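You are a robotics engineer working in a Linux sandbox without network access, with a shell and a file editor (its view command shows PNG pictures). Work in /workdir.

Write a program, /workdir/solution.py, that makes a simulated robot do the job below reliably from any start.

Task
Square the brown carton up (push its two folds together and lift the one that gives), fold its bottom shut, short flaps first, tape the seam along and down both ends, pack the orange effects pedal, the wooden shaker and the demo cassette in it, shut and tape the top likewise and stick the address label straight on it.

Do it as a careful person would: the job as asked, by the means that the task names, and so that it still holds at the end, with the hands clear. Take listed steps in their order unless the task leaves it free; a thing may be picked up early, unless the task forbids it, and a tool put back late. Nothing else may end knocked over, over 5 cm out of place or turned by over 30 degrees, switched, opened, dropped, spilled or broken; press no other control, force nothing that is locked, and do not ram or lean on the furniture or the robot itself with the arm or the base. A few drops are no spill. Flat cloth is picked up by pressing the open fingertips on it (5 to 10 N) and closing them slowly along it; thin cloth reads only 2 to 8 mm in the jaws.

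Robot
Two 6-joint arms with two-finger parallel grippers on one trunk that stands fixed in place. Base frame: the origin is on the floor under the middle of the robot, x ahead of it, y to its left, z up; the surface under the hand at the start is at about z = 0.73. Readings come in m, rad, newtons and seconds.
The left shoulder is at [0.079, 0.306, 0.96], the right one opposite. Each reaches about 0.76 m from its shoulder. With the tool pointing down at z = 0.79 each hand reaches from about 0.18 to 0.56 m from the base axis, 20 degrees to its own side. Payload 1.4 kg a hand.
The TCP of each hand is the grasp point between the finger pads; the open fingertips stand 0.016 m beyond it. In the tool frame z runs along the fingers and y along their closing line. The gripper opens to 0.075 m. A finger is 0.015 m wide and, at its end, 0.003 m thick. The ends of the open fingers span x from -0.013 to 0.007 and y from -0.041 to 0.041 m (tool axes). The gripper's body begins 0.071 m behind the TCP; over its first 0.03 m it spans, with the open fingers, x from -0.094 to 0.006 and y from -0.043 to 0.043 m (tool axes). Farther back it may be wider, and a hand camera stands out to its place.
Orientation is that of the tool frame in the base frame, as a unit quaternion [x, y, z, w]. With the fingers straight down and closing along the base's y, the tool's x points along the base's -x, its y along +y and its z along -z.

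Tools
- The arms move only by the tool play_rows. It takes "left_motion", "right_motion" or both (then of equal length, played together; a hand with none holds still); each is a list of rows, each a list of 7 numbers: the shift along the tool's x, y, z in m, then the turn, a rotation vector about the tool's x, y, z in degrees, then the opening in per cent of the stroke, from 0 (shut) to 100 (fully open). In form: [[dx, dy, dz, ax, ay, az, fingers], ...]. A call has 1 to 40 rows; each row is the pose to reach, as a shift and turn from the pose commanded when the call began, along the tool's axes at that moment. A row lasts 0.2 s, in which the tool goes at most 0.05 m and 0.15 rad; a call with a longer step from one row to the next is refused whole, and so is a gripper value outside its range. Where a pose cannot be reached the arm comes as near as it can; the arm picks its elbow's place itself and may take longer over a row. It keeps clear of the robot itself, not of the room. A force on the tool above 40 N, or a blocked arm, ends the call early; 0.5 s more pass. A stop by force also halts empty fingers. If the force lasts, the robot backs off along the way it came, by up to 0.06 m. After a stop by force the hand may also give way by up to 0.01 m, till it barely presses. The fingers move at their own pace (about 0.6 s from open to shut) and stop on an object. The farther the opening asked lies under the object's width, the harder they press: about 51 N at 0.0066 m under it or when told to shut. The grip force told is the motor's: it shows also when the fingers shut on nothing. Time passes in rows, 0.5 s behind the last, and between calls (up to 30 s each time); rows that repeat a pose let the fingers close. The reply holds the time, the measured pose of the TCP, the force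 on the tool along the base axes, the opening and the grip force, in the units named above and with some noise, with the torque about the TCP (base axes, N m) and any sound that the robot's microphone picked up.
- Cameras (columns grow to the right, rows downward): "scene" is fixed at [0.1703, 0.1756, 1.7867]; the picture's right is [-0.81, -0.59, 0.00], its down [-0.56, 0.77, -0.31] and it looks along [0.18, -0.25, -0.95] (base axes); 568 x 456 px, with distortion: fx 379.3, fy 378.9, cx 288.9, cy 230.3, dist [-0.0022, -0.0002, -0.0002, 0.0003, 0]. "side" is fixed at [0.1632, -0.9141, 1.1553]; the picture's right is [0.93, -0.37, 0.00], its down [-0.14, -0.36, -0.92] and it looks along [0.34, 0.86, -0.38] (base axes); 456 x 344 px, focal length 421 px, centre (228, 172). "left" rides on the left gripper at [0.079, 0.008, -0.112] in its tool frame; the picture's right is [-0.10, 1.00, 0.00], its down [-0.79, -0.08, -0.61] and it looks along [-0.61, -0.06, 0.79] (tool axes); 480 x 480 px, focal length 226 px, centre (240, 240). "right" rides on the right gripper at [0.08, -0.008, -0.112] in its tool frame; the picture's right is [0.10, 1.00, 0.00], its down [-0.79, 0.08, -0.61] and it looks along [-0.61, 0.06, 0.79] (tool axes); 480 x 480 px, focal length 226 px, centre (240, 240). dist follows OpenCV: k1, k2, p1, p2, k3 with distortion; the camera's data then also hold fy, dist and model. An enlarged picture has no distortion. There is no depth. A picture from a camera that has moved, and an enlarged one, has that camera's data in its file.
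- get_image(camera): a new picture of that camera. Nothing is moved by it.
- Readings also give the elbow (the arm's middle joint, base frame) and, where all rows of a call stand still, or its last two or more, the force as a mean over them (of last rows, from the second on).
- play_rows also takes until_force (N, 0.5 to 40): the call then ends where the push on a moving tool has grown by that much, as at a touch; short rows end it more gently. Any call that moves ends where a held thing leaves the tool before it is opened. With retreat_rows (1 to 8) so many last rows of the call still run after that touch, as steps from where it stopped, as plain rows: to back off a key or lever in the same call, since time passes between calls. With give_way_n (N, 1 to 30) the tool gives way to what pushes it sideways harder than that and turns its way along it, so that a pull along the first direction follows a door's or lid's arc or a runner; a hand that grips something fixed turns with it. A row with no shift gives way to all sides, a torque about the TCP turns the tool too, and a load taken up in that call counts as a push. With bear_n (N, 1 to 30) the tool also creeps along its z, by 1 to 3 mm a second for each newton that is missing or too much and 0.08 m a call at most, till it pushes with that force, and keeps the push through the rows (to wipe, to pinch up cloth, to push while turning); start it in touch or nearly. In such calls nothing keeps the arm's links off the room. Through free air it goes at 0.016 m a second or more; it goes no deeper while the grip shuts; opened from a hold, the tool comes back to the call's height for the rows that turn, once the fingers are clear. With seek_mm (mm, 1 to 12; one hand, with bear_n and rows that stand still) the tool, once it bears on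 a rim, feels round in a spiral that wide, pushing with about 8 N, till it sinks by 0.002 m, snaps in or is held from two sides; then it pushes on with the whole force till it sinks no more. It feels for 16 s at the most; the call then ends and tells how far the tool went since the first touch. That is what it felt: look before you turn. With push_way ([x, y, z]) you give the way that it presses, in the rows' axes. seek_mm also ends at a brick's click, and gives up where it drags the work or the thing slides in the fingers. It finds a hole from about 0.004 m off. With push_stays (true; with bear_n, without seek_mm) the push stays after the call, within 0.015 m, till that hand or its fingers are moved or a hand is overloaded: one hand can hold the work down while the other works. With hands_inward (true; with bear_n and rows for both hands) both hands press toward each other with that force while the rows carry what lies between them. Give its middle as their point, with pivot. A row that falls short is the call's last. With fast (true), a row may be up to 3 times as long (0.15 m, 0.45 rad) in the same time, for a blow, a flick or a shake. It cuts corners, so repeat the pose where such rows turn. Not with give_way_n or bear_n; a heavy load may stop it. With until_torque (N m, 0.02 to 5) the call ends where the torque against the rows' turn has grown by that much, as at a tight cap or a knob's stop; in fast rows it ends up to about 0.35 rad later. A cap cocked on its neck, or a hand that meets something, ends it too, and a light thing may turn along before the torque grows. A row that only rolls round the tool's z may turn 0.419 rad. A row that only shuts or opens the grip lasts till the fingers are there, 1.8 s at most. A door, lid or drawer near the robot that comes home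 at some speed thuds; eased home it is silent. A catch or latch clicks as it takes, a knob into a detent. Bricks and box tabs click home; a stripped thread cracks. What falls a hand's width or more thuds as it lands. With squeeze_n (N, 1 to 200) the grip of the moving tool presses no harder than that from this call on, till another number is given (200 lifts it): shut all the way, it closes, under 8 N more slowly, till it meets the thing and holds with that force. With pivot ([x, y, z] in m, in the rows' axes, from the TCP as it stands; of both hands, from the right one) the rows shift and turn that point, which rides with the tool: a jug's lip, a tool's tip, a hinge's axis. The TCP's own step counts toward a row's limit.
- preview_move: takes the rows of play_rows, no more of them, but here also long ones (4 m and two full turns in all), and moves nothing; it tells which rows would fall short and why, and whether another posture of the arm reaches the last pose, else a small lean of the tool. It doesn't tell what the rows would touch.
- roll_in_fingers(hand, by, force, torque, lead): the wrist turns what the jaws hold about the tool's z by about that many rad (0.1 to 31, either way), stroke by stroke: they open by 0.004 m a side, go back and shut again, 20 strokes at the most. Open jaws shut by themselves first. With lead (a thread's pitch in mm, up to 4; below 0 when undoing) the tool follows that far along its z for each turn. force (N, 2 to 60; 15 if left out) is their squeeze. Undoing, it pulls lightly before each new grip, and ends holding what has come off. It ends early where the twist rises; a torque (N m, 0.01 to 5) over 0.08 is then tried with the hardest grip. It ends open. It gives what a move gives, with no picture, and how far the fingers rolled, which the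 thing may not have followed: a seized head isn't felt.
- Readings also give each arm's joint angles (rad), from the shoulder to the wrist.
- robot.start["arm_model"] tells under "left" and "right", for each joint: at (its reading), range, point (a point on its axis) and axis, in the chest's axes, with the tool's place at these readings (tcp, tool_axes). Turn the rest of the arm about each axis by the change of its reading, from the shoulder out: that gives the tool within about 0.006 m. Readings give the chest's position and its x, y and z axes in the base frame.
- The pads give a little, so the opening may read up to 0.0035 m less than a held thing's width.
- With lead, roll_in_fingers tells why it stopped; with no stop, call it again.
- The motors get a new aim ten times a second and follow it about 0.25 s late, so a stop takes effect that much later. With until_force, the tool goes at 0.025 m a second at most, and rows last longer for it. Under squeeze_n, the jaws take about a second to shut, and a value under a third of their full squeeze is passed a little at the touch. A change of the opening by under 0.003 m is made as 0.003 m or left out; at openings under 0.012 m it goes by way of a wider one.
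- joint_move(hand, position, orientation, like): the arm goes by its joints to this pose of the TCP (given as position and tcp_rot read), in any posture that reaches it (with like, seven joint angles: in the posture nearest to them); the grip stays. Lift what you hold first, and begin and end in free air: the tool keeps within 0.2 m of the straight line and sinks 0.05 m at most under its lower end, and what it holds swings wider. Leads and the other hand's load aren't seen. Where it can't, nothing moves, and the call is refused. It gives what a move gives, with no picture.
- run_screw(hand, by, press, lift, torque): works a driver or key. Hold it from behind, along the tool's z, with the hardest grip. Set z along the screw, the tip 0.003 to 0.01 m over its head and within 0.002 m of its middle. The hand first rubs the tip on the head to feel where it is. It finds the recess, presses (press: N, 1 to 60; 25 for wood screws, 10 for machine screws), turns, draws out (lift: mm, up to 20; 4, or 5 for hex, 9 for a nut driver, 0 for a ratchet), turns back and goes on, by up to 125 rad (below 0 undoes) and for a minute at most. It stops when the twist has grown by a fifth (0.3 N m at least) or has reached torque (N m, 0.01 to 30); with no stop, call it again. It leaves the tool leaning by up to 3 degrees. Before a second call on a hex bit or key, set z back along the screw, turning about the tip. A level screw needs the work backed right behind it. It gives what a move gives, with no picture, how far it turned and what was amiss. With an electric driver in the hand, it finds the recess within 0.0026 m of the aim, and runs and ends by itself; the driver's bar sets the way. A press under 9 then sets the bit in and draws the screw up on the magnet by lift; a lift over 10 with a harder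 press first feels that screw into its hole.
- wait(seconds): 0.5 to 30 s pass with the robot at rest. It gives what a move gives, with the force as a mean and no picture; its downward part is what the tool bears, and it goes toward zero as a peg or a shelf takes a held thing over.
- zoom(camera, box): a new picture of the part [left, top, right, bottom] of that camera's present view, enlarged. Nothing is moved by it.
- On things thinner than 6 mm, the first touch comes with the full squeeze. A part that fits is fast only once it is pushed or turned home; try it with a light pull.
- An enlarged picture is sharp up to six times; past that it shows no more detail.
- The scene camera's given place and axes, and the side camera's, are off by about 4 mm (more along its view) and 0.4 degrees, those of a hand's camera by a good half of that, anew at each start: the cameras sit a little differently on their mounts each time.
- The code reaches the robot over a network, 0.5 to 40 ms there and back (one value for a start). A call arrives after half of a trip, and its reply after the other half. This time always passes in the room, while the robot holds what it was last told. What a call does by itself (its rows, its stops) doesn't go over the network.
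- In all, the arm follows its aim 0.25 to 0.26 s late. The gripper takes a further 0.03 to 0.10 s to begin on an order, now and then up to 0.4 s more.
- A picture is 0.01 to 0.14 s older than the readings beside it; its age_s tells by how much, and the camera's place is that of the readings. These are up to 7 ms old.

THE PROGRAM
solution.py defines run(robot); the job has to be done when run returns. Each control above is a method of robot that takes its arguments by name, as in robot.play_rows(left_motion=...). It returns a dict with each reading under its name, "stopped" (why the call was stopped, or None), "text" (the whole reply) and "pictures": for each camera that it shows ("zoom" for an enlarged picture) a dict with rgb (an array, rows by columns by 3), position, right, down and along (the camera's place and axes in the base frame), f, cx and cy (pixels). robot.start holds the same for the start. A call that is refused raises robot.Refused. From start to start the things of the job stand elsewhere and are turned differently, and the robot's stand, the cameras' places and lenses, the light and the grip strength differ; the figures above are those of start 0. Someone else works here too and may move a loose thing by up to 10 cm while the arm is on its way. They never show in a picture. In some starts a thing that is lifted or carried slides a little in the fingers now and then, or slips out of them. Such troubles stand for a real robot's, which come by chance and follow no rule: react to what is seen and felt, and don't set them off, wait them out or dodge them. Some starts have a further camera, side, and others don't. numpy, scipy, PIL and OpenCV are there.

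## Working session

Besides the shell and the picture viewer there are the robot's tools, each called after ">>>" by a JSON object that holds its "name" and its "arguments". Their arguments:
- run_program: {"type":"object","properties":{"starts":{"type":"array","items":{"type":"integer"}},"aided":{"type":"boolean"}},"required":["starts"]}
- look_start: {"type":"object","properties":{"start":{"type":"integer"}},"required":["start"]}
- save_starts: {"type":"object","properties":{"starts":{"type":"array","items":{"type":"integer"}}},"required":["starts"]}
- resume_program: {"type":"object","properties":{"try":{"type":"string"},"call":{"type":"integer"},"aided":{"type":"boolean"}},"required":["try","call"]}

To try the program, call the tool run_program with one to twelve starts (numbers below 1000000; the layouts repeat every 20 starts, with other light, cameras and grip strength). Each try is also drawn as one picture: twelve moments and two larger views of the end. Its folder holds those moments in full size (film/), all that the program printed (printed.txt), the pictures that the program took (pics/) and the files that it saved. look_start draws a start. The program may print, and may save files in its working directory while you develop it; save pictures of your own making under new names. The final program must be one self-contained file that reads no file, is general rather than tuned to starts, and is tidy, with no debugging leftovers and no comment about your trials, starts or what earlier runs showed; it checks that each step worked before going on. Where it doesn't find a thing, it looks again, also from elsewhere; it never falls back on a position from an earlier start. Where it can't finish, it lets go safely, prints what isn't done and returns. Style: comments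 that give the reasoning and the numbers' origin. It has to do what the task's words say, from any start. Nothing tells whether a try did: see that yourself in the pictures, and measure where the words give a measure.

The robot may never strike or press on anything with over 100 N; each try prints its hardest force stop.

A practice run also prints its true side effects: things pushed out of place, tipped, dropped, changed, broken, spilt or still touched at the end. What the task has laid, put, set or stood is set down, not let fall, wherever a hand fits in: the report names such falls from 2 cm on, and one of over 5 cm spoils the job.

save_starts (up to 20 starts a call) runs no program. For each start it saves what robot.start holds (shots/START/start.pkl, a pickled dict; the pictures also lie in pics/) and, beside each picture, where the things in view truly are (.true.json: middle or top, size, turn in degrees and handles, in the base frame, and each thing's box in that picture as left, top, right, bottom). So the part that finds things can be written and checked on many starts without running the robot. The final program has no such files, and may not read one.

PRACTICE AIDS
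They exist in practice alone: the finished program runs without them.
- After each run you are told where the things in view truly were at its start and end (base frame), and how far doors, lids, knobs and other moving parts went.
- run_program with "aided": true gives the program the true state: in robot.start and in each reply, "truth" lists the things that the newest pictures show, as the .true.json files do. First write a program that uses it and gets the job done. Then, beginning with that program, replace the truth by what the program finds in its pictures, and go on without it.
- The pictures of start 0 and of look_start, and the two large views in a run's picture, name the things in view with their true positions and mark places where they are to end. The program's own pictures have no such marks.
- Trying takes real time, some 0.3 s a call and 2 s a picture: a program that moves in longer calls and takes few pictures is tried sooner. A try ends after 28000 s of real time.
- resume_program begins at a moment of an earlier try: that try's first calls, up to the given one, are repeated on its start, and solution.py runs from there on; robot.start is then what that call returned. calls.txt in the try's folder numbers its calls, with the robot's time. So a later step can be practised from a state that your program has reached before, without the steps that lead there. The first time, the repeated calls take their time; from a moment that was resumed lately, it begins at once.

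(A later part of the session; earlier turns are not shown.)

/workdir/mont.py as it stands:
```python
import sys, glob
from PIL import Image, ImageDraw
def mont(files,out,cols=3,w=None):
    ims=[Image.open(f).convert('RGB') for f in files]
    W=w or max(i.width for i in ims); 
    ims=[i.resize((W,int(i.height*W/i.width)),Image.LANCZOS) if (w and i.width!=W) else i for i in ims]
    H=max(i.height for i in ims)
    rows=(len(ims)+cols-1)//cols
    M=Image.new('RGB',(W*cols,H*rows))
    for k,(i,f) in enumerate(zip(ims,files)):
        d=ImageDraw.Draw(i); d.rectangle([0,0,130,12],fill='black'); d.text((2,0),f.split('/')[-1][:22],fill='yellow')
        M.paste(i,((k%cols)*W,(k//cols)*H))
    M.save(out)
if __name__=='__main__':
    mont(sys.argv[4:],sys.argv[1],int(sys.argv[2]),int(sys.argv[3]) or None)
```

```bash
cd /workdir; cat runs/060_*/log.txt; python3 mont.py v/a.png 2 568 runs/060_*/survey.png; cd dev; cat x_e.py x_f.py | cut -c1-260
```

```text
errors eff [0. 0.] 0.7 sha [-1. -0.] 0.1 cas [0. 1.] 0.7 lab [-1. -0.] 0.5 tap [ 1. -0.] 0.1
[ 0.4782 -0.0079  0.73  ] -123.07820328862887 ([0.478, -0.008, 0.732], -123.0)
MARK survey call 66 t=81 real 63
errors eff [-2. -3.] -2.6 sha [ 1. -3.] 0.2 cas [-1. -1.] 0.8 lab [-1. -3.] 0.1 tap [0. 1.] -0.8
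[ 0.3753 -0.1867  0.73  ] -90.16599783553109 ([0.375, -0.185, 0.732], -90.0)
MARK survey call 66 t=90 real 69
from stage import *
C=Pose([0.375,-0.185,0.73],turn(UP,-90)); u,v,_=C.R.T
B=blocks_of(9,Pose([0.424,-0.571,0.759],turn(UP,10)))
V=-0.04
def L(x,z): return by_tip(C(x,V,z),u*1.0-UP+v*0.35,-v)
def R(x,z,k=0): return by_tip(C(x,V,z),-u*(1.0-0.3*k)-UP+v*(0.6+0.05*k),-v)
def arc(a,dz=0,du=0): return R(0.105+du+0.15*np.cos(a*DEG),dz+0.15*np.sin(a*DEG),min(a/60,1))
M=C(0.05,0,0.08)
def square(b,S):
    b.jump('left',L(-0.122,0.08)); b.jump('right',R(0.275,0.08))
    b.move({'left':[0,L(-0.122,0.02)],'right':[6/0.75,R(0.275,0.025)]},hold=4)
    zl=S.zl=land(b,'left',lambda z:L(-0.122,z),0.003); zr=S.zr=land(b,'right',lambda z:R(0.275,z),0.004); log(zl,zr,b.width('right'))
    go=lambda F,P,dn,a=0,du=0: b.move({'left':push(b,'left',L(-0.108+du,zl),1.0*F*u-UP*(2+0.1*F)),'right':push(b,'right',P,-F*(u*np.cos(a*DEG*0.42)+UP*np.sin(a*DEG*0.42))-UP*dn)},speed=0.04,spin=15,hold=2)
    go(5,R(0.258,zr),2); go(10,R(0.258,zr),1)
    for F in (10,13,16,19,22):
        go(F,R(0.258,zr+0.008),-0.5)
        carton(b,f'lift {F}',M,'side')
        if [t['now'] for t in truth(b,'t wall')][0]>4: break
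    else: raise Failed('shut')
    for a,F,du in ((8,16,0),(15,16,0),(25,13,0),(40,9,0),(60,6,0),(80,4.5,0),(95,4,0)):
        go(F,arc(a,zr-0.003,du),0,a,du)
        carton(b,f'arc {a}',M,'side'); log('    tip',np.round(C.inv()(b.pose('right')(0,0,TIP)),4),np.round(C.inv()(b.pose('left')(0,0,TIP)),4),'lag',[round(b.pose(h).gap(b.cmd[h])[0],3) for h in HANDS])
def over(b,S):
    def hold(a,dn,F=1.5): b.move({'right':push(b,'right',arc(a,S.zr-0.003,0),-F*u-dn*UP)},speed=0.04,hold=2)
    hold(102,7,1); carton(b,'down',M,'side')
    b.move({'left':[L(-0.125,0.02),L(-0.25,0.17),L(-0.3,0.25)]}); carton(b,'left away',M,'side')
    for a in (115,125,135):
        hold(a,5,0.5); carton(b,f'arc {a}',M,'side')
    for a,dn in ((120,1),(105,0),(90,0)):
        hold(a,dn,0); carton(b,f'back {a}',M,'side')
    b.move({'right':b.cmd['right'].moved(0.05*u+0.05*UP)},speed=0.04); carton(b,f'free',M,'side'); b.wait(10); carton(b,f'free',M,'side')
def lean(n,s0,down,fwd):
    """tool axes: perpendicular to the wall (inward normal n) with spin s0 about u, then leant"""
    R0=turn(u,s0)@aim(n,UP); a=unit(n+np.tan(fwd*DEG)*v-np.tan(down*DEG)*UP); ax=np.cross(n,a)
    return turn(ax,np.degrees(np.arcsin(np.linalg.norm(ax))))@R0
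def tipped(p,R): return Pose(p-TIP*R[:,2],R)
def choose(b,h,way):
    """way: (point, spin, down)"""
    n=u if h=='left' else -u; best=None
    for s0 in range(0,360,10):
        for fwd in (-30,-15,0,15,30,45):
            r=np.array([rate(b,h,tipped(p,lean(n,s0+s,d,fwd)),B) for p,s,d in way]).min(0); sc=min(r[0]/0.4,r[1]/0.03)+0.1*r[0]-abs(fwd)/200
            if best is None or sc>best[0]: best=(sc,s0,fwd,r)
    log(h,best); return lambda p,s,d: tipped(p,lean(n,best[1]+s,d,best[2]))
def stand(b,S,dry=False):
    c=C(0.008,-0.005,0.078); off=-0.025*v
    ends={'left':-u,'right':u}
    way=[(c+off,0,35),(c+off+0.13*UP,0,20),(c+0.15*UP,-50,20),(c+0.15*UP,-96,20),(c+0.07*UP,-96,35)]
    f={h:choose(b,h,[(p+ends[h]*0.108,s,d) for p,s,d in way]) for h in HANDS}
    if dry: return
    at=lambda h,k,out=0,up=0: f[h](way[k][0]+ends[h]*(0.108+out)+up*UP,*way[k][1:])
    sq=lambda k,F,w=0.4: b.move({h:push(b,h,at(h,k),-F*ends[h]+w*UP) for h in HANDS},speed=0.06,spin=25,hold=2)
    for h in HANDS: b.jump(h,at(h,0,0.05,0.1))
    b.move({h:[0,at(h,0,0.02)] for h in HANDS},hold=2)
    sq(0,0,0); carton(b,'touch',M,'side'); sq(0,5,0); carton(b,'squeeze',M,'side')
    for dz in (0,0.015,0.03,0.05,0.08):
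        b.move({h:push(b,h,at(h,0,0,dz),-5*ends[h]+0.4*UP) for h in HANDS},speed=0.06,hold=2)
        carton(b,f'up {dz}',M,'side',0.2); log([np.round(C.inv()(b.pose(h)(0,0,TIP)),3) for h in HANDS])
        for h in HANDS: handlook(b,h,b.pose(h)(0,0,TIP),0.06)
    return
    b.move({h:[at(h,4,0.02),at(h,4,0.06,0.1)] for h in HANDS},speed=0.06); carton(b,'free',M+0.05*UP,'side',0.28)
def tilt(b):
    t=[t for t in b.state['truth'] if t['name']=='brown carton']; return t[0] if t else None
def pivot(b,S,dry=False):
    h='right'; U=0.1067+0.135/np.tan(84*DEG); v0=-0.103
    P=lambda V,z,l: by_tip(C(U,V,z),v*np.sin(l*DEG)-UP*np.cos(l*DEG),-v-UP*np.sign(l)*0.01).turned(v,6)
    way=[(v0,0.18,15),(v0,0.128,15),(v0,0.17,15),(v0,0.21,10),(v0,0.245,10),(-0.09,0.262,10),(-0.05,0.265,10),(0.0,0.26,8),(0.04,0.243,8),(0.07,0.228,8)]
    log(np.round([rate(b,h,P(*w),B) for w in way],3).tolist())
    if dry: return
    b.jump(h,P(v0,0.21,15)); b.move({h:[40,P(*way[0]),P(*way[1])]},speed=0.06,hold=2); carton(b,'down',M,'side'); handlook(b,h,b.pose(h).p,0.06)
    b.move({h:[0]},hold=8,squeeze_n=3); carton(b,'shut',M,'side'); log(b.width(h),b.state[h+'_gripper_force']); handlook(b,h,b.pose(h).p,0.06)
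    for w in way[2:]:
        b.move({h:P(*w)},speed=0.06); carton(b,f'{w} w={b.width(h)}',M+0.06*UP,'side',0.26)
    b.move({h:[40,40,40,P(0.07,0.27,12)]},speed=0.06,squeeze_n=200); carton(b,'free',M+0.06*UP,'side',0.26)
def law(b,S):
    h='right'
    def P(a,r=0.062): return by_tip(C(0.016,-0.05-r*np.cos(a*DEG)-0.004*np.sin(a*DEG),0.153-r*np.sin(a*DEG)+0.004*np.cos(a*DEG)),v*(0.15+a/200)-UP,-v)
    b.jump(h,P(-30)); b.move({h:[0,P(-10)]},hold=2)
    for seq in ((3,8,15),(15,25,35),(35,50,65)):
        for a in seq: b.move({h:P(a)},speed=0.04,hold=3); carton(b,f'a {a}',M,'side'); 
        for a in (seq[-1]-12,seq[-1]-25,-10): b.move({h:P(a)},speed=0.04,hold=3); carton(b,f'   back {a}',M,'side')
def boxK(x,y,hd,up):
    """standing carton; hd heading of u; up=+1 upright"""
    X=heading(hd); Z=up*UP
    return Pose((x,y,0.73+0.1267),np.column_stack([X,np.cross(Z,X),Z]))
def stand2(b,S,dry=False):
    h='left'; K0=Pose(C(0.008,0.005,0.078),np.column_stack([u,-UP,v]))
    lam=18
    P=by_tip(C(-0.1067+0.075/np.tan(84*DEG),0.005-0.125+0.018,0.075),v*np.sin(lam*DEG)-UP*np.cos(lam*DEG),v).turned(v,6)
    g=K0.inv()*P; K1=boxK(0.385,-0.16,-62,-1)
    Ka=K0.moved(0.10*UP); Kb=K1.moved(0.05*UP)
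    way=[P.moved(-0.04*v+0.12*UP),P.moved(-0.04*v),P]+[K*g for K in [Ka]+[Ka.toward(Kb,s) for s in (0.25,0.5,0.75,1)]+[K1]]+[(K1*g).moved(0.05*UP)]
    for W in way: log(check(b,h,W,B,0.04))
    if dry: return
    b.jump('right',by_tip(vec(0.35,-0.45,1.0),vec(0.3,0,-1),vec(-1,0,0)))
    b.jump(h,way[0]); b.move({h:[50,way[1],way[2]]},speed=0.08,hold=2); carton(b,'at',M,'side'); handlook(b,h,b.pose(h).p,0.06)
    b.move({h:[0]},hold=5); carton(b,f'shut {b.width(h)}',M,'side'); handlook(b,h,b.pose(h).p,0.06)
    for W in way[3:-1]:
        b.move({h:push(b,h,W,0.8*UP)},speed=0.08,spin=25); carton(b,f'w={b.width(h)}',M+0.06*UP,'side',0.26)
    b.move({h:[50,50,50,way[-1]]},speed=0.06); carton(b,'free',M+0.06*UP,'side',0.26)
    log([t for t in b.state['truth'] if 'carton' in t['name']])
def stand3(b,S,dry=False):
    h='right'; lam=45; a=v*np.sin(lam*DEG)-UP*np.cos(lam*DEG)
    E=C(0.016,0.005-0.125,0.155)           # middle of the upper flap's free edge
    R=aim(a,u); upv=np.cross(u,a); upv*=np.sign(upv[2])
    ins=0.024; gap=ins*np.tan((90-lam)*DEG)
    P=Pose(E+a*(ins-TIP)+upv*gap/2,R)
    # carton frames while it hinges in the fingers: flap edge on the tool axis
    def hand(tau,V,lean):
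        z=0.25*np.sin(tau*DEG)+0.155*np.cos(tau*DEG)
        Rr=turn(u,-(lam-lean))@R; return Pose(C(0.016,V,z)+Rr[:,2]*(ins-TIP),Rr)
    way=[P.moved(-0.05*a+0.03*UP),P.moved(-0.05*a),P,hand(10,-0.11,45),hand(20,-0.10,45),hand(32,-0.08,45),hand(45,-0.06,45),hand(60,-0.03,30),hand(75,0.02,15),hand(84,0.05,6),hand(90,0.06,0)]
    for W in way: log(check(b,h,W,B,0.04))
    if dry: return
    b.jump(h,way[0]); b.move({h:[(gap+0.016)/0.00075,way[1],way[2]]},speed=0.08,hold=2); carton(b,'at',M,'side'); handlook(b,h,b.pose(h).p,0.06)
    b.move({h:[0]},hold=6,squeeze_n=10); carton(b,f'shut {b.width(h)}',M,'side'); handlook(b,h,b.pose(h).p,0.06)
    for k,W in enumerate(way[3:]):
        b.move({h:W},speed=0.08,spin=25,**({'squeeze_n':200} if k==4 else {})); carton(b,f'w={b.width(h)}',M+0.06*UP,'side',0.26)
    b.move({h:[50,50,50,way[-1].moved(0.035*UP).turned(u,8)]},speed=0.06); carton(b,'free',M+0.06*UP,'side',0.26)
def run(robot): stages(robot,[square,over,stand3])
if __name__=='__main__':
    from off import Fake
    b=Body(Fake(9))
    import dbg; log=print; stand3(b,None,True)
from x_e import *
import x_e
HALF=vec(0.1067,0.0767)
GRID=orientations()
def hinge(K,side,rim): 
    s=K.R@side; return K(side[0]*HALF[0],side[1]*HALF[1],rim),s
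def flapdir(s,phi): return UP*np.cos(phi*DEG)-s*np.sin(phi*DEG), s*np.cos(phi*DEG)+UP*np.sin(phi*DEG)
def panel(K,side,rim,phi):
    h,s=hinge(K,side,rim); d,n=flapdir(s,phi)
    return Block('flap',Pose(h+d*0.0375,np.column_stack([d,np.cross(n,d),n])),(0.075,0.142 if side[0] else 0.206,0.0033))
def walls(K,rim):
    return [Block('wall',Pose(K(s*HALF[0],0,rim/2),K.R),(0.0033,0.153,rim)) for s in (1,-1)]+[Block('wall',Pose(K(0,s*HALF[1],rim/2),K.R),(0.213,0.0033,rim)) for s in (1,-1)]
X,Y=vec(1,0,0),vec(0,1,0)
def standing(b):
    T=b.state['truth']; c=[t for t in T if t['name']=='brown carton'][0]
    A={t['name'].split()[2]:t['now'] for t in T if 'now' in t and 'wall' in t['name']}
    th=A.get('left',A.get('right',180-A.get('back',999)))
    uu=heading(c['yaw']); n=np.cross(UP,uu); p=np.array(c['centre']); p[2]=0.73
    return p+0.0767*(n*np.sin(th*DEG)+uu*np.cos(th*DEG)),c['yaw'],th
def onflap(K,side,rim,phi,r,along=0,off=0.004):
    h,s=hinge(K,side,rim); d,n=flapdir(s,phi)
    return h+r*d+off*n+along*np.cross(UP,s),n
def describe(b,h,Ps):
    for P in Ps:
        q,m=b.arm[h].solve(P); log('   ',h,'z',np.round(P.R[:,2],2),'cam',np.round(P.R[:,0],2),'q',np.round(q,2),'m %.2f'%m)
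def track(keys,Rs):
    from scipy.spatial.transform import Slerp
    s=Slerp(keys,Rotation.from_matrix([P.R for P in Rs])); return lambda x: s(np.clip(x,keys[0],keys[-1])).as_matrix()
def plan_short(b,K,rim,phis,r,verbose=False):
    out={}
    for h,side in (('left',-X),('right',X)):
        mid=Block('mid',Pose(K(-side*0.19+UP*0.5),K.R),(0.4,1.0,1.0))
        opts=[b.options(h,tipped(onflap(K,side,rim,phi,r)[0],GRID),B+[mid],walls(K,rim)+[panel(K,y,rim,0) for y in (Y,-Y)]+[panel(K,side,rim,phi)],0) for phi in phis]
        Ps,sc=smoothest(opts); log(h,'score %.2f'%sc)
        if verbose: describe(b,h,Ps)
        out[h]=(side,track(phis,Ps))
    return out
def tube(K,rim): return [Block('tube',Pose(K(0,0,(rim+0.075)/2),K.R),(0.24,0.155,rim+0.075))]
def short(b,S,dry=False):
    if dry: p,yaw,th=vec(0.36,-0.181,0.73),-90,76
    else: look(b,'scene',vec(0.36,-0.18,0.9),0.2); p,yaw,th=standing(b); log(p,yaw,th)
    K=Pose(p,turn(UP,yaw)); rim=0.177; r=0.052
    pl=plan_short(b,K,rim,(0,30,60,90,120,150),r,dry)
    if dry: return
    def at(h,phi,F=0,off=0.004):
        side,Rof=pl[h]; p,n=onflap(K,side,rim,phi,r,off=off); return push(b,h,tipped(p,Rof(phi)),-F*n)
    b.move({h:[0] for h in HANDS})
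    for h in ('right','left'): b.travel(h,at(h,0,0,0.045),B+tube(K,rim))
    b.move({h:[at(h,0,0,0.012)] for h in HANDS},hold=2)
    Mx=K(0,0,0.2)
    for phi,F in ((0,1),(15,3),(30,4),(60,5),(90,5)):
        b.move({h:at(h,phi,F) for h in HANDS},speed=0.06,hold=2); carton(b,f'phi {phi}',Mx,'scene',0.16)
    def back(a):
        b.move({h:[at(h,x,0) for x in np.linspace(a,a-75,4)] for h in HANDS},speed=0.06,hold=2); carton(b,f'back',Mx,'side',0.16)
    back(90)
    for top in (120,150):
        for phi in np.arange(top-45,top+1,15): b.move({h:at(h,phi,5) for h in HANDS},speed=0.06,hold=1)
        carton(b,f'phi {phi}',Mx,'scene',0.16)
        back(top)
    b.move({h:at(h,20,0,0.05) for h in HANDS}); carton(b,f'free',Mx,'scene',0.16)
def run(robot): stages(robot,[square,over,stand3,short])
if __name__=='__main__':
    from off import Fake
    b=Mover(Fake(9)); log=print; short(b,None,True)
```

```bash
cd /workdir/dev; for f in x_h x_i x_l; do echo "# $f"; grep -v "^from\|^import\|^if __name\|^    from off\|^    b=Mover\|^def run" $f.py | cut -c1-250; done
```

```text
# x_h
def pc(w): return float(np.clip(w/0.00075,0,100))
class Fold:
    def __init__(s,K,side,rim,flip,fwd,along):
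        s.h,s.s=hinge(K,side,rim); s.t=np.cross(UP,s.s); s.h=s.h+along*s.t
        s.R=turn(s.s,fwd)@aim(-UP,flip*s.t); s.K,s.side,s.rim=K,side,rim
    def axes(s,lam): return turn(s.t,-lam)@s.R
    def point(s,phi,r,off=0):
        d,n=flapdir(s.s,phi); return s.h+r*d+off*n
    def outer(s,phi,r,lam,w):
        return tipped(s.point(phi,r,0.0017)-flapdir(s.s,lam)[1]*w/2,s.axes(lam))
    def astride(s,d,z,out=0.002):
        """inner pad d inside the wall's mid-plane, outer pad out outside"""
        return tipped(s.h-s.s*(d-out)/2+z*UP,s.axes(0)),d+out
def keys(f):
    r=0.056
    return [(f.outer(0,0.1,0,0.03),0.03,0),(f.outer(0,r,0,0.003),0.003,0),(f.outer(35,r,35,0.003),0.003,35),(f.outer(60,r,15,0.03),0.03,60),(f.outer(95,r,0,0.03),0.03,95),(*f.astride(0.05,0.06,0.012),45),(*f.astride(0.05,0,0.012),90),(*f.astride(0.02
def choose_fold(b,K,side,rim,hands,others):
    c=[]
    for h in hands:
        for flip in (1,-1):
            for fwd in range(-30,31,10):
                for along in (-0.04,-0.025,-0.01,0.01,0.025,0.04):
                    f=Fold(K,side,rim,flip,fwd,along)
                    e=[b.ease(h,P,B,others,w) for P,w,phi in keys(f)]
                    c.append((min(e)-abs(along)*2,h,flip,fwd,along,np.round(e,2)))
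    c.sort(key=lambda x:-x[0]); log(c[0]); return c[0][1],Fold(K,side,rim,*c[0][2:5])
def fold_short(b,S,side,hands,tops,dry=False,opp=0):
    if dry: p,yaw,th=vec(0.36,-0.181,0.73),-90,90
    else: look(b,'scene',vec(0.36,-0.18,0.9),0.2); p,yaw,th=standing(b); log(p,yaw,th)
    K=Pose(p,turn(UP,yaw)); rim=0.177; r=0.056
    Kf=Pose(K(side*0.1067)-turn(UP,th-90)@K.R@side*0.1067,turn(UP,yaw+th-90))
    h,f=choose_fold(b,Kf,side,rim,hands,[panel(Kf,y,rim,0) for y in (Y,-Y)]+[panel(Kf,-side,rim,opp)])
    if dry: return
    Mx=K(0,0,0.2)
    b.move({h:[pc(0.03)]}); b.travel(h,f.outer(0,0.11,0,0.003),B+tube(K,rim))
    b.move({h:[f.outer(0,r,0,0.003)]},speed=0.08,hold=2); b.move({h:[0]},hold=4); carton(b,f'pinch {b.width(h)}',Mx,'side',0.16)
    for phi in (0,15,35):
        b.move({h:push(b,h,f.outer(phi,r,phi,0.003),-7*UP)},speed=0.05,spin=20,hold=1); carton(b,f'phi {phi}',Mx,'side',0.16)
    for phi,lam,w in ((40,35,0.012),(50,28,0.02),(62,15,0.028),(78,5,0.03),(95,0,0.03)):
        b.grip[h]=pc(w); b.move({h:push(b,h,f.outer(phi,r,lam,w),-7*UP)},speed=0.05,spin=20,hold=1); carton(b,f'phi {phi}',Mx,'side',0.16)
    b.move({h:[f.outer(70,r,0,0.03),f.outer(45,r,0,0.03),f.outer(20,r,0,0.03).moved(0.03*UP)]},speed=0.06,hold=1); carton(b,f'free',Mx,'side',0.16)
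    S.f,S.h,S.K=f,h,K
def squash(b,S,tops):
    f,h,K=S.f,S.h,S.K; Mx=K(0,0,0.2)
    def at(d,z,F=0,out=0.002):
        P,w=f.astride(d,z,out); b.grip[h]=pc(w); b.move({h:push(b,h,P,-F*UP)},speed=0.06,hold=2)
    at(0.048,0.075,0,0.014)
    for top in tops:
        at(0.048,0.03,4,0.014); at(0.048,0,6,0.014); at(0.048,-0.015,6,0.006); carton(b,f'astride',Mx,'side',0.16)
        at(0.035/np.tan((top-90)*DEG),-0.035,3); carton(b,f'top {top} w={b.width(h)}',Mx,'side',0.16)
        at(0.048,-0.03,2,0.006); at(0.048,0.0,0,0.014);at(0.048,0.06,0,0.014); carton(b,f'free',Mx,'side',0.16)
def short1(b,S): fold_short(b,S,X,['right'],())
def squash1(b,S): squash(b,S,(130,145,160))
    for h in HANDS:
        for sd in (X,-X): fold_short(b,None,sd,[h],(),True)
# x_i
def inner(f,tip,lam,w):
    """tip: where the inner finger's pad-side tip goes"""
    return tipped(tip+flapdir(f.s,lam)[1]*w/2,f.axes(lam))
def stroke(f,top,M=0.27,lam0=42):
    """(phi,pose,opening,force,at)"""
    out=[]; d,n=flapdir(f.s,lam0)
    for phi in (0,12,25,40,55):
        e=f.point(phi,0.075,0.0017); F=M*min(phi/12,1)/(0.075*sin(phi+22))+(1 if phi==0 else 0)
        out.append((phi,inner(f,e-0.028*d+0.008*n,lam0,0.062),0.062,-F*(UP*cos(22)+f.s*sin(22)),e))
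    for phi,r,lam,g in ((70,0.048,30,14),(85,0.048,15,4),(100,0.048,3,-3)):
        e=f.point(phi,r,0.003); out.append((phi,inner(f,e,lam,0.062),0.062,-M/r*(UP*cos(g)+f.s*sin(g)),e))
    for phi in np.linspace(118,top,4):
        e=f.point(phi,np.interp(phi,[100,165],[0.048,0.038]),0.0017); w=(f.h-e)@f.s+0.002+np.interp(phi,[100,135],[0.012,0])
        out.append((phi,inner(f,e,0,w),w,-(M/0.043*sin(phi)+1)*UP,e))
    return out
def choose2(b,K,side,rim,hands,others,top):
    c=[]
    for h in hands:
        for flip in (1,-1):
            for fwd in range(-30,31,10):
                for along in (-0.04,-0.025,-0.01,0.01,0.025,0.04):
                    f=Fold(K,side,rim,flip,fwd,along); k=stroke(f,top)
                    e=[b.ease(h,k[i][1],B,others,k[i][2]) for i in (0,4,7,11)]
                    c.append((min(e)-abs(along)*2,h,flip,fwd,along,np.round(e,2)))
    c.sort(key=lambda x:-x[0]); log(c[0]); return c[0][1],Fold(K,side,rim,*c[0][2:5])
def plough(b,S,side,hands,top,dry=False,opp=0):
    if dry: p,yaw,th=vec(0.36,-0.181,0.73),-90,90
    else: look(b,'scene',vec(0.36,-0.18,0.9),0.2); p,yaw,th=standing(b); log(p,yaw,th)
    K=Pose(p,turn(UP,yaw)); rim=0.177
    Kf=Pose(K(side*0.1067)-turn(UP,th-90)@K.R@side*0.1067,turn(UP,yaw+th-90))
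    h,f=choose2(b,Kf,side,rim,hands,[panel(K,y,rim,0) for y in (Y,-Y)]+[panel(K,-side,rim,opp)],top)
    if dry: return
    Mx=K(0,0,0.2); k=stroke(f,top)
    b.move({h:[pc(0.062)]}); b.travel(h,k[0][1].moved(0.04*UP+0.01*f.s),B+tube(K,rim))
    for i,(phi,P,w,F,at) in enumerate(k):
        b.grip[h]=pc(w); b.move({h:b.arm[h].pushing(P,(F,at))},speed=0.06,spin=25,hold=1+2*(i==11))
        if i in (0,1,2,4,6,8,9,11): carton(b,f'phi {phi:.0f} w={b.width(h)}',Mx,'side',0.16)
    for phi,P,w,F,at in k[10:6:-1]:
        b.grip[h]=pc(w); b.move({h:P},speed=0.06)
    b.move({h:b.cmd[h].moved(0.1*UP)},speed=0.1); carton(b,'free',Mx,'side',0.16)
def short1(b,S): plough(b,S,X,['right'],160)
def short2(b,S): plough(b,S,-X,['right'],170,opp=90)
    for sd in (X,-X): plough(b,None,sd,['right'],165,True)
# x_l
PHIS=(0,30,60,90)
def rad(phi): return np.interp(phi,[0,60,90],[0.058,0.056,0.048])
def plan_pair(b,K,rim):
    box=Block('box',Pose(K(0,0,rim/2),K.R),(0.216,0.156,rim)); c=[]
    for sg in (1,-1):
        sides={'left':sg*Y,'right':-sg*Y}
        def plan(h,other=None):
            o=[]
            for k,phi in enumerate(PHIS):
                far=B+([b.other(h,other[k])] if other else [])
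                o.append(b.options(h,tipped(onflap(K,sides[h],rim,phi,rad(phi))[0],GRID),far,[box]+[panel(K,y,rim,phi) for y in (Y,-Y)],0,liking=0.15*(GRID[:,1,2]*(1 if h=='right' else -1))))
            return smoothest(o)
        L_,sl=plan('left'); R_,sr=plan('right',L_); L_,sl=plan('left',R_)
        c.append((min(sl,sr),sides,{'left':L_,'right':R_})); log(sg,round(sl,2),round(sr,2))
    c.sort(key=lambda x:-x[0])
    for h in HANDS: describe(b,h,c[0][2][h])
    return c[0][1],{h:track(PHIS,c[0][2][h]) for h in HANDS}
def pair(b,S):
    K=frame(b); rim=0.178; sides,Rof=plan_pair(b,K,rim); Mx=K(0,0,0.2)
    def at(h,phi,F=0,off=0.004):
        p,n=onflap(K,sides[h],rim,phi,rad(phi),off=off); return push(b,h,tipped(p,Rof[h](phi)),-F*n)
    b.move({h:[0] for h in HANDS})
    for h in ('right','left'): b.travel(h,at(h,0,0,0.035),B+tube(K,rim))
    b.move({h:[at(h,0,0,0.012)] for h in HANDS},hold=1)
    F=1
    for phi in (0,12,25,40,55,70,82,92,95):
        b.move({h:at(h,phi,F) for h in HANDS},speed=0.06,hold=2); carton(b,f'phi {phi} F {F:.1f}',Mx,'side',0.16)
        F=np.clip(np.mean([b.force(h)@onflap(K,sides[h],rim,phi,0)[1] for h in HANDS])+1,6,16)
    b.move({h:[at(h,x,0) for x in (75,55,35)]+[at(h,35,0,0.03)] for h in HANDS},speed=0.06); carton(b,'free',Mx,'side',0.16)
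    for h in HANDS: b.travel(h,HOME[h],B+tube(K,rim))
STEPS=[square,over,stand3,short1,short2,pair]
    K=Pose((0.376,-0.175,0.73),turn(UP,-96))
    plan_pair(b,K,0.178)
```

```bash
cd /workdir/dev; for f in gunlib x_m x_n x_p x_q x_r x_s; do echo "# $f"; grep -v "^from\|^import\|^if __name\|^    from off\|^    b=Mover\|^def run\|^STEPS" $f.py | sed 's/; *carton(b,[^;]*)\(;\|$\)/\1/g; s/; *handlook([^;]*)\(;\|$\)/\1/g; s/; *describe([^;]*)\(;\|$\)//g' | cut -c1-230; done | head -150
```

```text
# gunlib
ROLLER=vec(0.1415,-0.05,0)
def grip(gx,gam,flip=True,deep=0.0):
    z=vec(np.sin(gam*DEG),0,-np.cos(gam*DEG))
    return Pose(vec(gx,-0.017,0)+z*deep,aim(z,vec(1 if flip else -1,0,0)))
def gun(roller,t,psi):
    x=-(UP*np.cos(psi*DEG)+t*np.sin(psi*DEG)); z=np.cross(UP,t); R=np.column_stack([x,np.cross(z,x),z])
    return Pose(roller-R@ROLLER,R)
def jpath(b,h,P,n=6):
    q0=b.arm[h].solve(b.cmd[h])[0]; q1=b.arm[h].solve(P)[0]
    return [b.arm[h].chain(q0+(q1-q0)*s)[0] for s in np.linspace(0,1,n+1)[1:-1]]+[P]
# x_m
G0=Pose([0.424,-0.571,0.759],turn(UP,10)); B0=blocks_of(9)
GUNBALLS=np.array([(0.036+0.027*cos(a),0.009+0.027*sin(a),0,0.034) for a in range(0,360,45)]+[(x,-0.017,0,0.018) for x in np.arange(-0.14,-0.02,0.02)]+[(x,y,z,0.014) for x,y in ((0.1415,-0.05),(0.12,-0.03),(0.1,-0.03)) for z in (-
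def boxblock(K,rim,extra=0.05): return [Block('tube',Pose(K(0,0,(rim+extra)/2),K.R),(0.216,0.156,rim+extra))]
def spin(b,S):
    K=frame(b); rim=0.178; goal=-65; now=bearing(K.R[:,0]); h='right'
    f=Fold(K,Y,rim,1,0,0); best=max([(min(b.ease(h,(P:=Fold(K,Y,rim,fl,fw,0).outer(49,0.056,49,0.003)).turned(UP,a,K.p),B,[panel(K.turned(UP,a),-Y,rim,50)],0.02) for a in (0,goal-now)),fl,fw) for fl in (1,-1) for fw in (-30,-15,0,
    P=Fold(K,Y,rim,*best[1:],0).outer(49,0.056,49,0.003)
    b.move({h:[pc(0.022)]}); b.travel(h,P.moved(-0.05*P.R[:,2]),B+boxblock(K,rim)); b.move({h:[P,0]},speed=0.06,hold=3)
    Ps=[P.turned(UP,a,K.p) for a in np.linspace(0,goal-now,4)]
    b.move({h:Ps},speed=0.06,spin=20,hold=2); b.move({h:[30,30,30,Ps[-1].moved(-0.05*Ps[-1].R[:,2])]},speed=0.06)
    b.travel(h,HOME[h],B+boxblock(K.turned(UP,goal-now),rim))
    S.K=frame(b)
def getgun(b,S):
    h='right'; S.g=g=grip(-0.055,15,deep=0.006); P=G0*g; K=S.K
    for a in range(0,40,2):
        Q=P.turned(UP,a)
        if b.arm[h].solve(Q)[1]>0.04: break
    log('turn',a)
    b.move({h:[100]}); b.travel(h,Q.moved(0.07*UP),B+boxblock(K,0.178))
    b.move({h:[Q,0]},speed=0.08,hold=5); st(b,h,'grasp')
    for z in (0.02,0.05,0.1):
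        if b.move({h:Q.moved(z*UP)},speed=0.06,hold=2): raise Failed('lost')
    b.load[h]=placed(GUNBALLS,g.inv()); t=-K.R[:,0]
    b.travel(h,gun(K(0.16,0,0.2),t,0)*g,B0+boxblock(K,0.178),speed=0.12); st(b,h,'there')
    X=(b.pose(h)*g.inv())(ROLLER); look(b,'side',X,0.06); look(b,'side',X+0.08*UP,0.22); log(truth(b,'gun')); b.picture(h)
# x_n
RIM=0.18
def holder(b,K,u0,rim=RIM,w=0.06):
    t=-K.R[:,0]; n=K.R[:,1]; c=[]
    for lean in (20,30,40,50,60):
        for yaw in (-20,-10,0,10,20):
            for fl in (1,-1):
                R=turn(UP,yaw)@aim(-t*sin(lean)-UP*cos(lean),fl*UP)
                c.append((min(b.ease('left',tipped(K(u0,0,rim+z),R),B0,boxblock(K,rim,0),w) for z in (0,0.06))-abs(yaw)/100,lean,yaw,fl,R))
    c.sort(key=lambda x:-x[0]); log(c[0][:4]); return c[0][4]
def gat(b,S,s,z,psi,F=(0,0),lat=0):
    """roller centre s along travel from the carton's middle, z above the top; F = (along t, up) exerted"""
    K=S.K; t=-K.R[:,0]; G=gun(K(-s,lat,RIM+z),t,psi)
    return b.arm['right'].pushing(G*S.g,(4.3*UP,G(0.025,0,0)),(F[0]*t+F[1]*UP,G(ROLLER)))
def see(b,S,tag,s=0.1,cam='side'):
    G=b.pose('right')*S.g.inv(); X=G(ROLLER); look(b,cam,X,s); K=S.K; t=-K.R[:,0]; x=K.inv()(X); F=b.force('right')-vec(0,0,-4.3)
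    T=b.state['truth']; A={''.join(w[0] for w in q['name'].split()[2:]):q['now'] for q in T if 'now' in q}
    c=[np.round((K.inv()(np.array(q['centre']))-(0,-0.0767,0.126))*1000) for q in T if q['name']=='brown carton']
    log(f'[{b.robot._n}]',tag,'s %.0f lat %.0f z %.0f'%(-x[0]*1000,x[1]*1000,(x[2]-RIM)*1000),'psi %.0f'%np.degrees(np.arctan2(-G.R[:,0]@t,-G.R[2,0])),'F',np.round(F@np.column_stack([t,K.R[:,1],UP]),1),'L %.0f'%b.force('left')[2],
def hold(b,S):
    assert b.width('right')>0.015
    K=S.K; h='left'; S.Rh=R=holder(b,K,-0.03); P=lambda z: tipped(K(-0.03,0,RIM+z),R)
    b.move({'right':gat(b,S,-0.16,0.0,-10)})
    b.move({h:[pc(0.06)]}); b.travel(h,P(0.08),B0+boxblock(K,RIM))
    b.move({h:[P(0.045),push(b,h,P(0.02),-9*UP),push(b,h,P(0),-16*UP)]},speed=0.06,hold=2); see(b,S,'held',0.2)
def wall(b,S):
    go=lambda *a,**k: b.move({'right':gat(b,S,*a,**k)},speed=0.04,spin=15,hold=2)
    go(-0.14,-0.05,-10); see(b,S,'near')
    for F in (2,6,9): go(-0.12,-0.05,-10,(F,0)); see(b,S,f'press {F}',0.07)
    for z in (-0.03,-0.012): go(-0.12,z,-10,(7,1)); see(b,S,f'up',0.07)
    for a in (30,60,90): go(-0.108-0.012*cos(a),0.012*sin(a),-10+a/6,(7*cos(a)+1,-7*sin(a))); see(b,S,f'round {a}',0.07)
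    for s in (-0.08,-0.05): go(s,0.012,5,(1,-7)); see(b,S,'top')
    look(b,'scene',S.K(0,0,RIM),0.18)
# x_p
def roller(b,S):
    x=S.K.inv()((b.pose('right')*S.g.inv())(ROLLER)); return -x[0],x[2]-RIM
def top(b,S):
    go=lambda *a,hold=1,**k: b.move({'right':gat(b,S,*a,**k)},speed=0.04,spin=15,hold=hold)
    go(-0.14,-0.055,-10); go(-0.12,-0.055,-10,(2,0),hold=2); go(-0.116,-0.055,-10,(4,0),hold=2); see(b,S,'press',0.07); sw=roller(b,S)[0]
    z=-0.012; go(sw,z,-10,(4,0))
    while roller(b,S)[0]<sw+0.022 and z<0.03:
        z+=0.003; go(sw+max(z,0),z,-10,(4,0)); log(round(z,3),np.round(roller(b,S),4))
    see(b,S,'over',0.07); s,zt=roller(b,S); S.zt=zt; S.sw=sw
    for s,F in zip(np.linspace(s+0.01,-0.03,3),(3,5,5)): go(s,zt,-5,(2,-F),hold=2); see(b,S,'top')
def h2plan(b,S):
    K=S.K; t=-K.R[:,0]; c=[]
    far=B+[b.other('left',gun(K(-s,0,RIM+z),t,psi)*S.g) for s,z,psi in ((-0.03,0.012,-5),(0.05,0.012,25),(0.11,0.012,55),(0.12,-0.055,58),(0.13,-0.055,20))]
    for s in (0.0,0.03,0.06,0.09):
        Ps,sc=b.options('left',tipped(K(-s,0.06,RIM),GRID),far,boxblock(K,RIM,0),0); i=sc.argmax(); c.append((sc[i],s,Ps[i]))
    c.sort(key=lambda x:-x[0]); log([np.round(x[:2],2) for x in c]) return c[0][2]
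def swap(b,S):
    K=S.K; h='left'; P=h2plan(b,S)
    Q=tipped(K(-0.03,0,RIM),S.Rh); b.move({h:[Q,Q.moved(0.04*UP-0.02*K.R[:,0])]},speed=0.06); see(b,S,'released',0.16)
    b.move({h:[0]}); b.travel(h,P.moved(0.03*UP),B+boxblock(K,RIM,0)); b.move({h:[P,push(b,h,P,-14*UP)]},speed=0.06,hold=1); see(b,S,'H2',0.2)
def end(b,S):
    go=lambda *a,hold=1,**k: b.move({'right':gat(b,S,*a,**k)},speed=0.04,spin=15,hold=hold)
    zt=roller(b,S)[1]; se=S.sw+0.012+0.2167
    for s,psi in ((0.04,20),(0.07,45),(se-0.012,58)): go(s,zt,psi,(1.5,-5),hold=2); see(b,S,'top')
    zt=roller(b,S)[1]
    while roller(b,S)[1]>zt-0.008 and s<se+0.04:
        s+=0.006; go(s,zt,58,(1.5,-4)); log(round(s,3),np.round(roller(b,S),4))
    s,z=roller(b,S); look(b,'scene',S.K(-0.1,0,RIM),0.1)
    go(s,zt-0.024,58,(-2,0)); see(b,S,'wall',0.1,'scene'); s,z=roller(b,S)
    for z in (-0.03,-0.055): go(s,z,58,(-4,-1)); see(b,S,'wall',0.1,'scene')
    S.se=s
    import glob; b,S,*_=pickle.load(open(sorted(glob.glob('/workdir/ck/223*'))[0],'rb')); import x_f; log=x_f.log=print; h2plan(b,S)
# x_q
def cut(b,S):
    go=lambda *a,hold=2,**k: b.move({'right':gat(b,S,*a,**k)},speed=0.04,spin=15,hold=hold)
    s,z=roller(b,S); X=S.K(-0.11,0,RIM-0.04)
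    for psi in (45,33):
        go(s,z,psi,(-3,0))
    see(b,S,f'psi {psi}',0.1,'scene')
    go(s+0.03,z,45); go(s+0.05,z,50,lat=-0.04); see(b,S,'away',0.12,'scene')
    go(s+0.05,z+0.02,50,lat=-0.09); see(b,S,'away',0.12,'scene'); look(b,'side',X,0.15)
# x_r
def putgun(b,S):
    h='right'; K=S.K; P=G0*S.g
    for a in range(0,40,2):
        Q=P.turned(UP,a)
        if b.arm[h].solve(Q)[1]>0.04: break
    log('turn',a)
    L=b.pose('left'); L=Pose(L.p,L.R); b.move({'left':[L,L.moved(0.06*UP+0.02*K.R[:,1])]},speed=0.08); b.travel('left',HOME['left'],B+boxblock(K,RIM,0))
    b.travel(h,Q.moved(0.08*UP),B0+boxblock(K,RIM,0),speed=0.15)
    b.move({h:b.arm[h].pushing(Q.moved(0.012*UP),(4.3*UP,(Q*S.g.inv())(0.025,0,0)))},speed=0.08,hold=2); st(b,h,'low'); look(b,'side',G0.p,0.15); log(truth(b,'gun'))
    b.move({h:Q},speed=0.03,hold=2); st(b,h,'down'); b.move({h:[100,100,100,100,Q.moved(0.08*UP)]},speed=0.08); b.load[h]=np.zeros((0,4)); look(b,'side',G0.p,0.15); log(truth(b,'gun'))
    b.travel(h,HOME[h],B+boxblock(K,RIM,0))
LEANS=orientations(50,10,24)
def twisting(options,axes,wanted):
    cost,back=None,[]
    for k,(poses,scores) in enumerate(options):
        own=np.exp(-4*scores)
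        if k:
            before=options[k-1][0].R
            D=poses.R[:,None]@before.swapaxes(1,2)[None]
            v=Rotation.from_matrix(D.reshape(-1,3,3)).as_rotvec().reshape(len(own),-1,3)
            tw=v@axes[k]; ang=np.linalg.norm(v,axis=-1)
            total=cost+0.1*ang**2*(1+(ang/0.9)**4)+8*(tw-wanted[k]*DEG)**2
            back.append(total.argmin(1)); own=own+total.min(1)
        cost=own
    chosen=[int(cost.argmin())]
    for table in reversed(back): chosen.insert(0,int(table[chosen[0]]))
    return [o[0][i] for o,i in zip(options,chosen)],[o[1][i] for o,i in zip(options,chosen)]
def plan_flip(b,K,K2,spot,sg):
    A0=Pose(K(0,0,0.118),K.R); A1=Pose(K2(0,0,0.062),K2.R)
    frames=[A0,A0.moved(0.10*UP)]+[spot]*5+[A1.moved(0.13*UP),A1]; tau=sg*np.array([0,0,10,50,90,130,170,180,180.])
    out={}
    for h,e in (('left',-1),('right',1)):
        o=[]
        for F,t in zip(frames,tau):
            Kc=F*Pose(R=turn(X,t)); box=Block('box',Pose(Kc(0,0,-0.028),Kc.R),(0.216,0.156,0.18))
            Rs=F.R@turn(Y,e*90)@LEANS
            o.append(b.options(h,tipped(F(e*0.108,0,0),Rs),B,[box],0))
```

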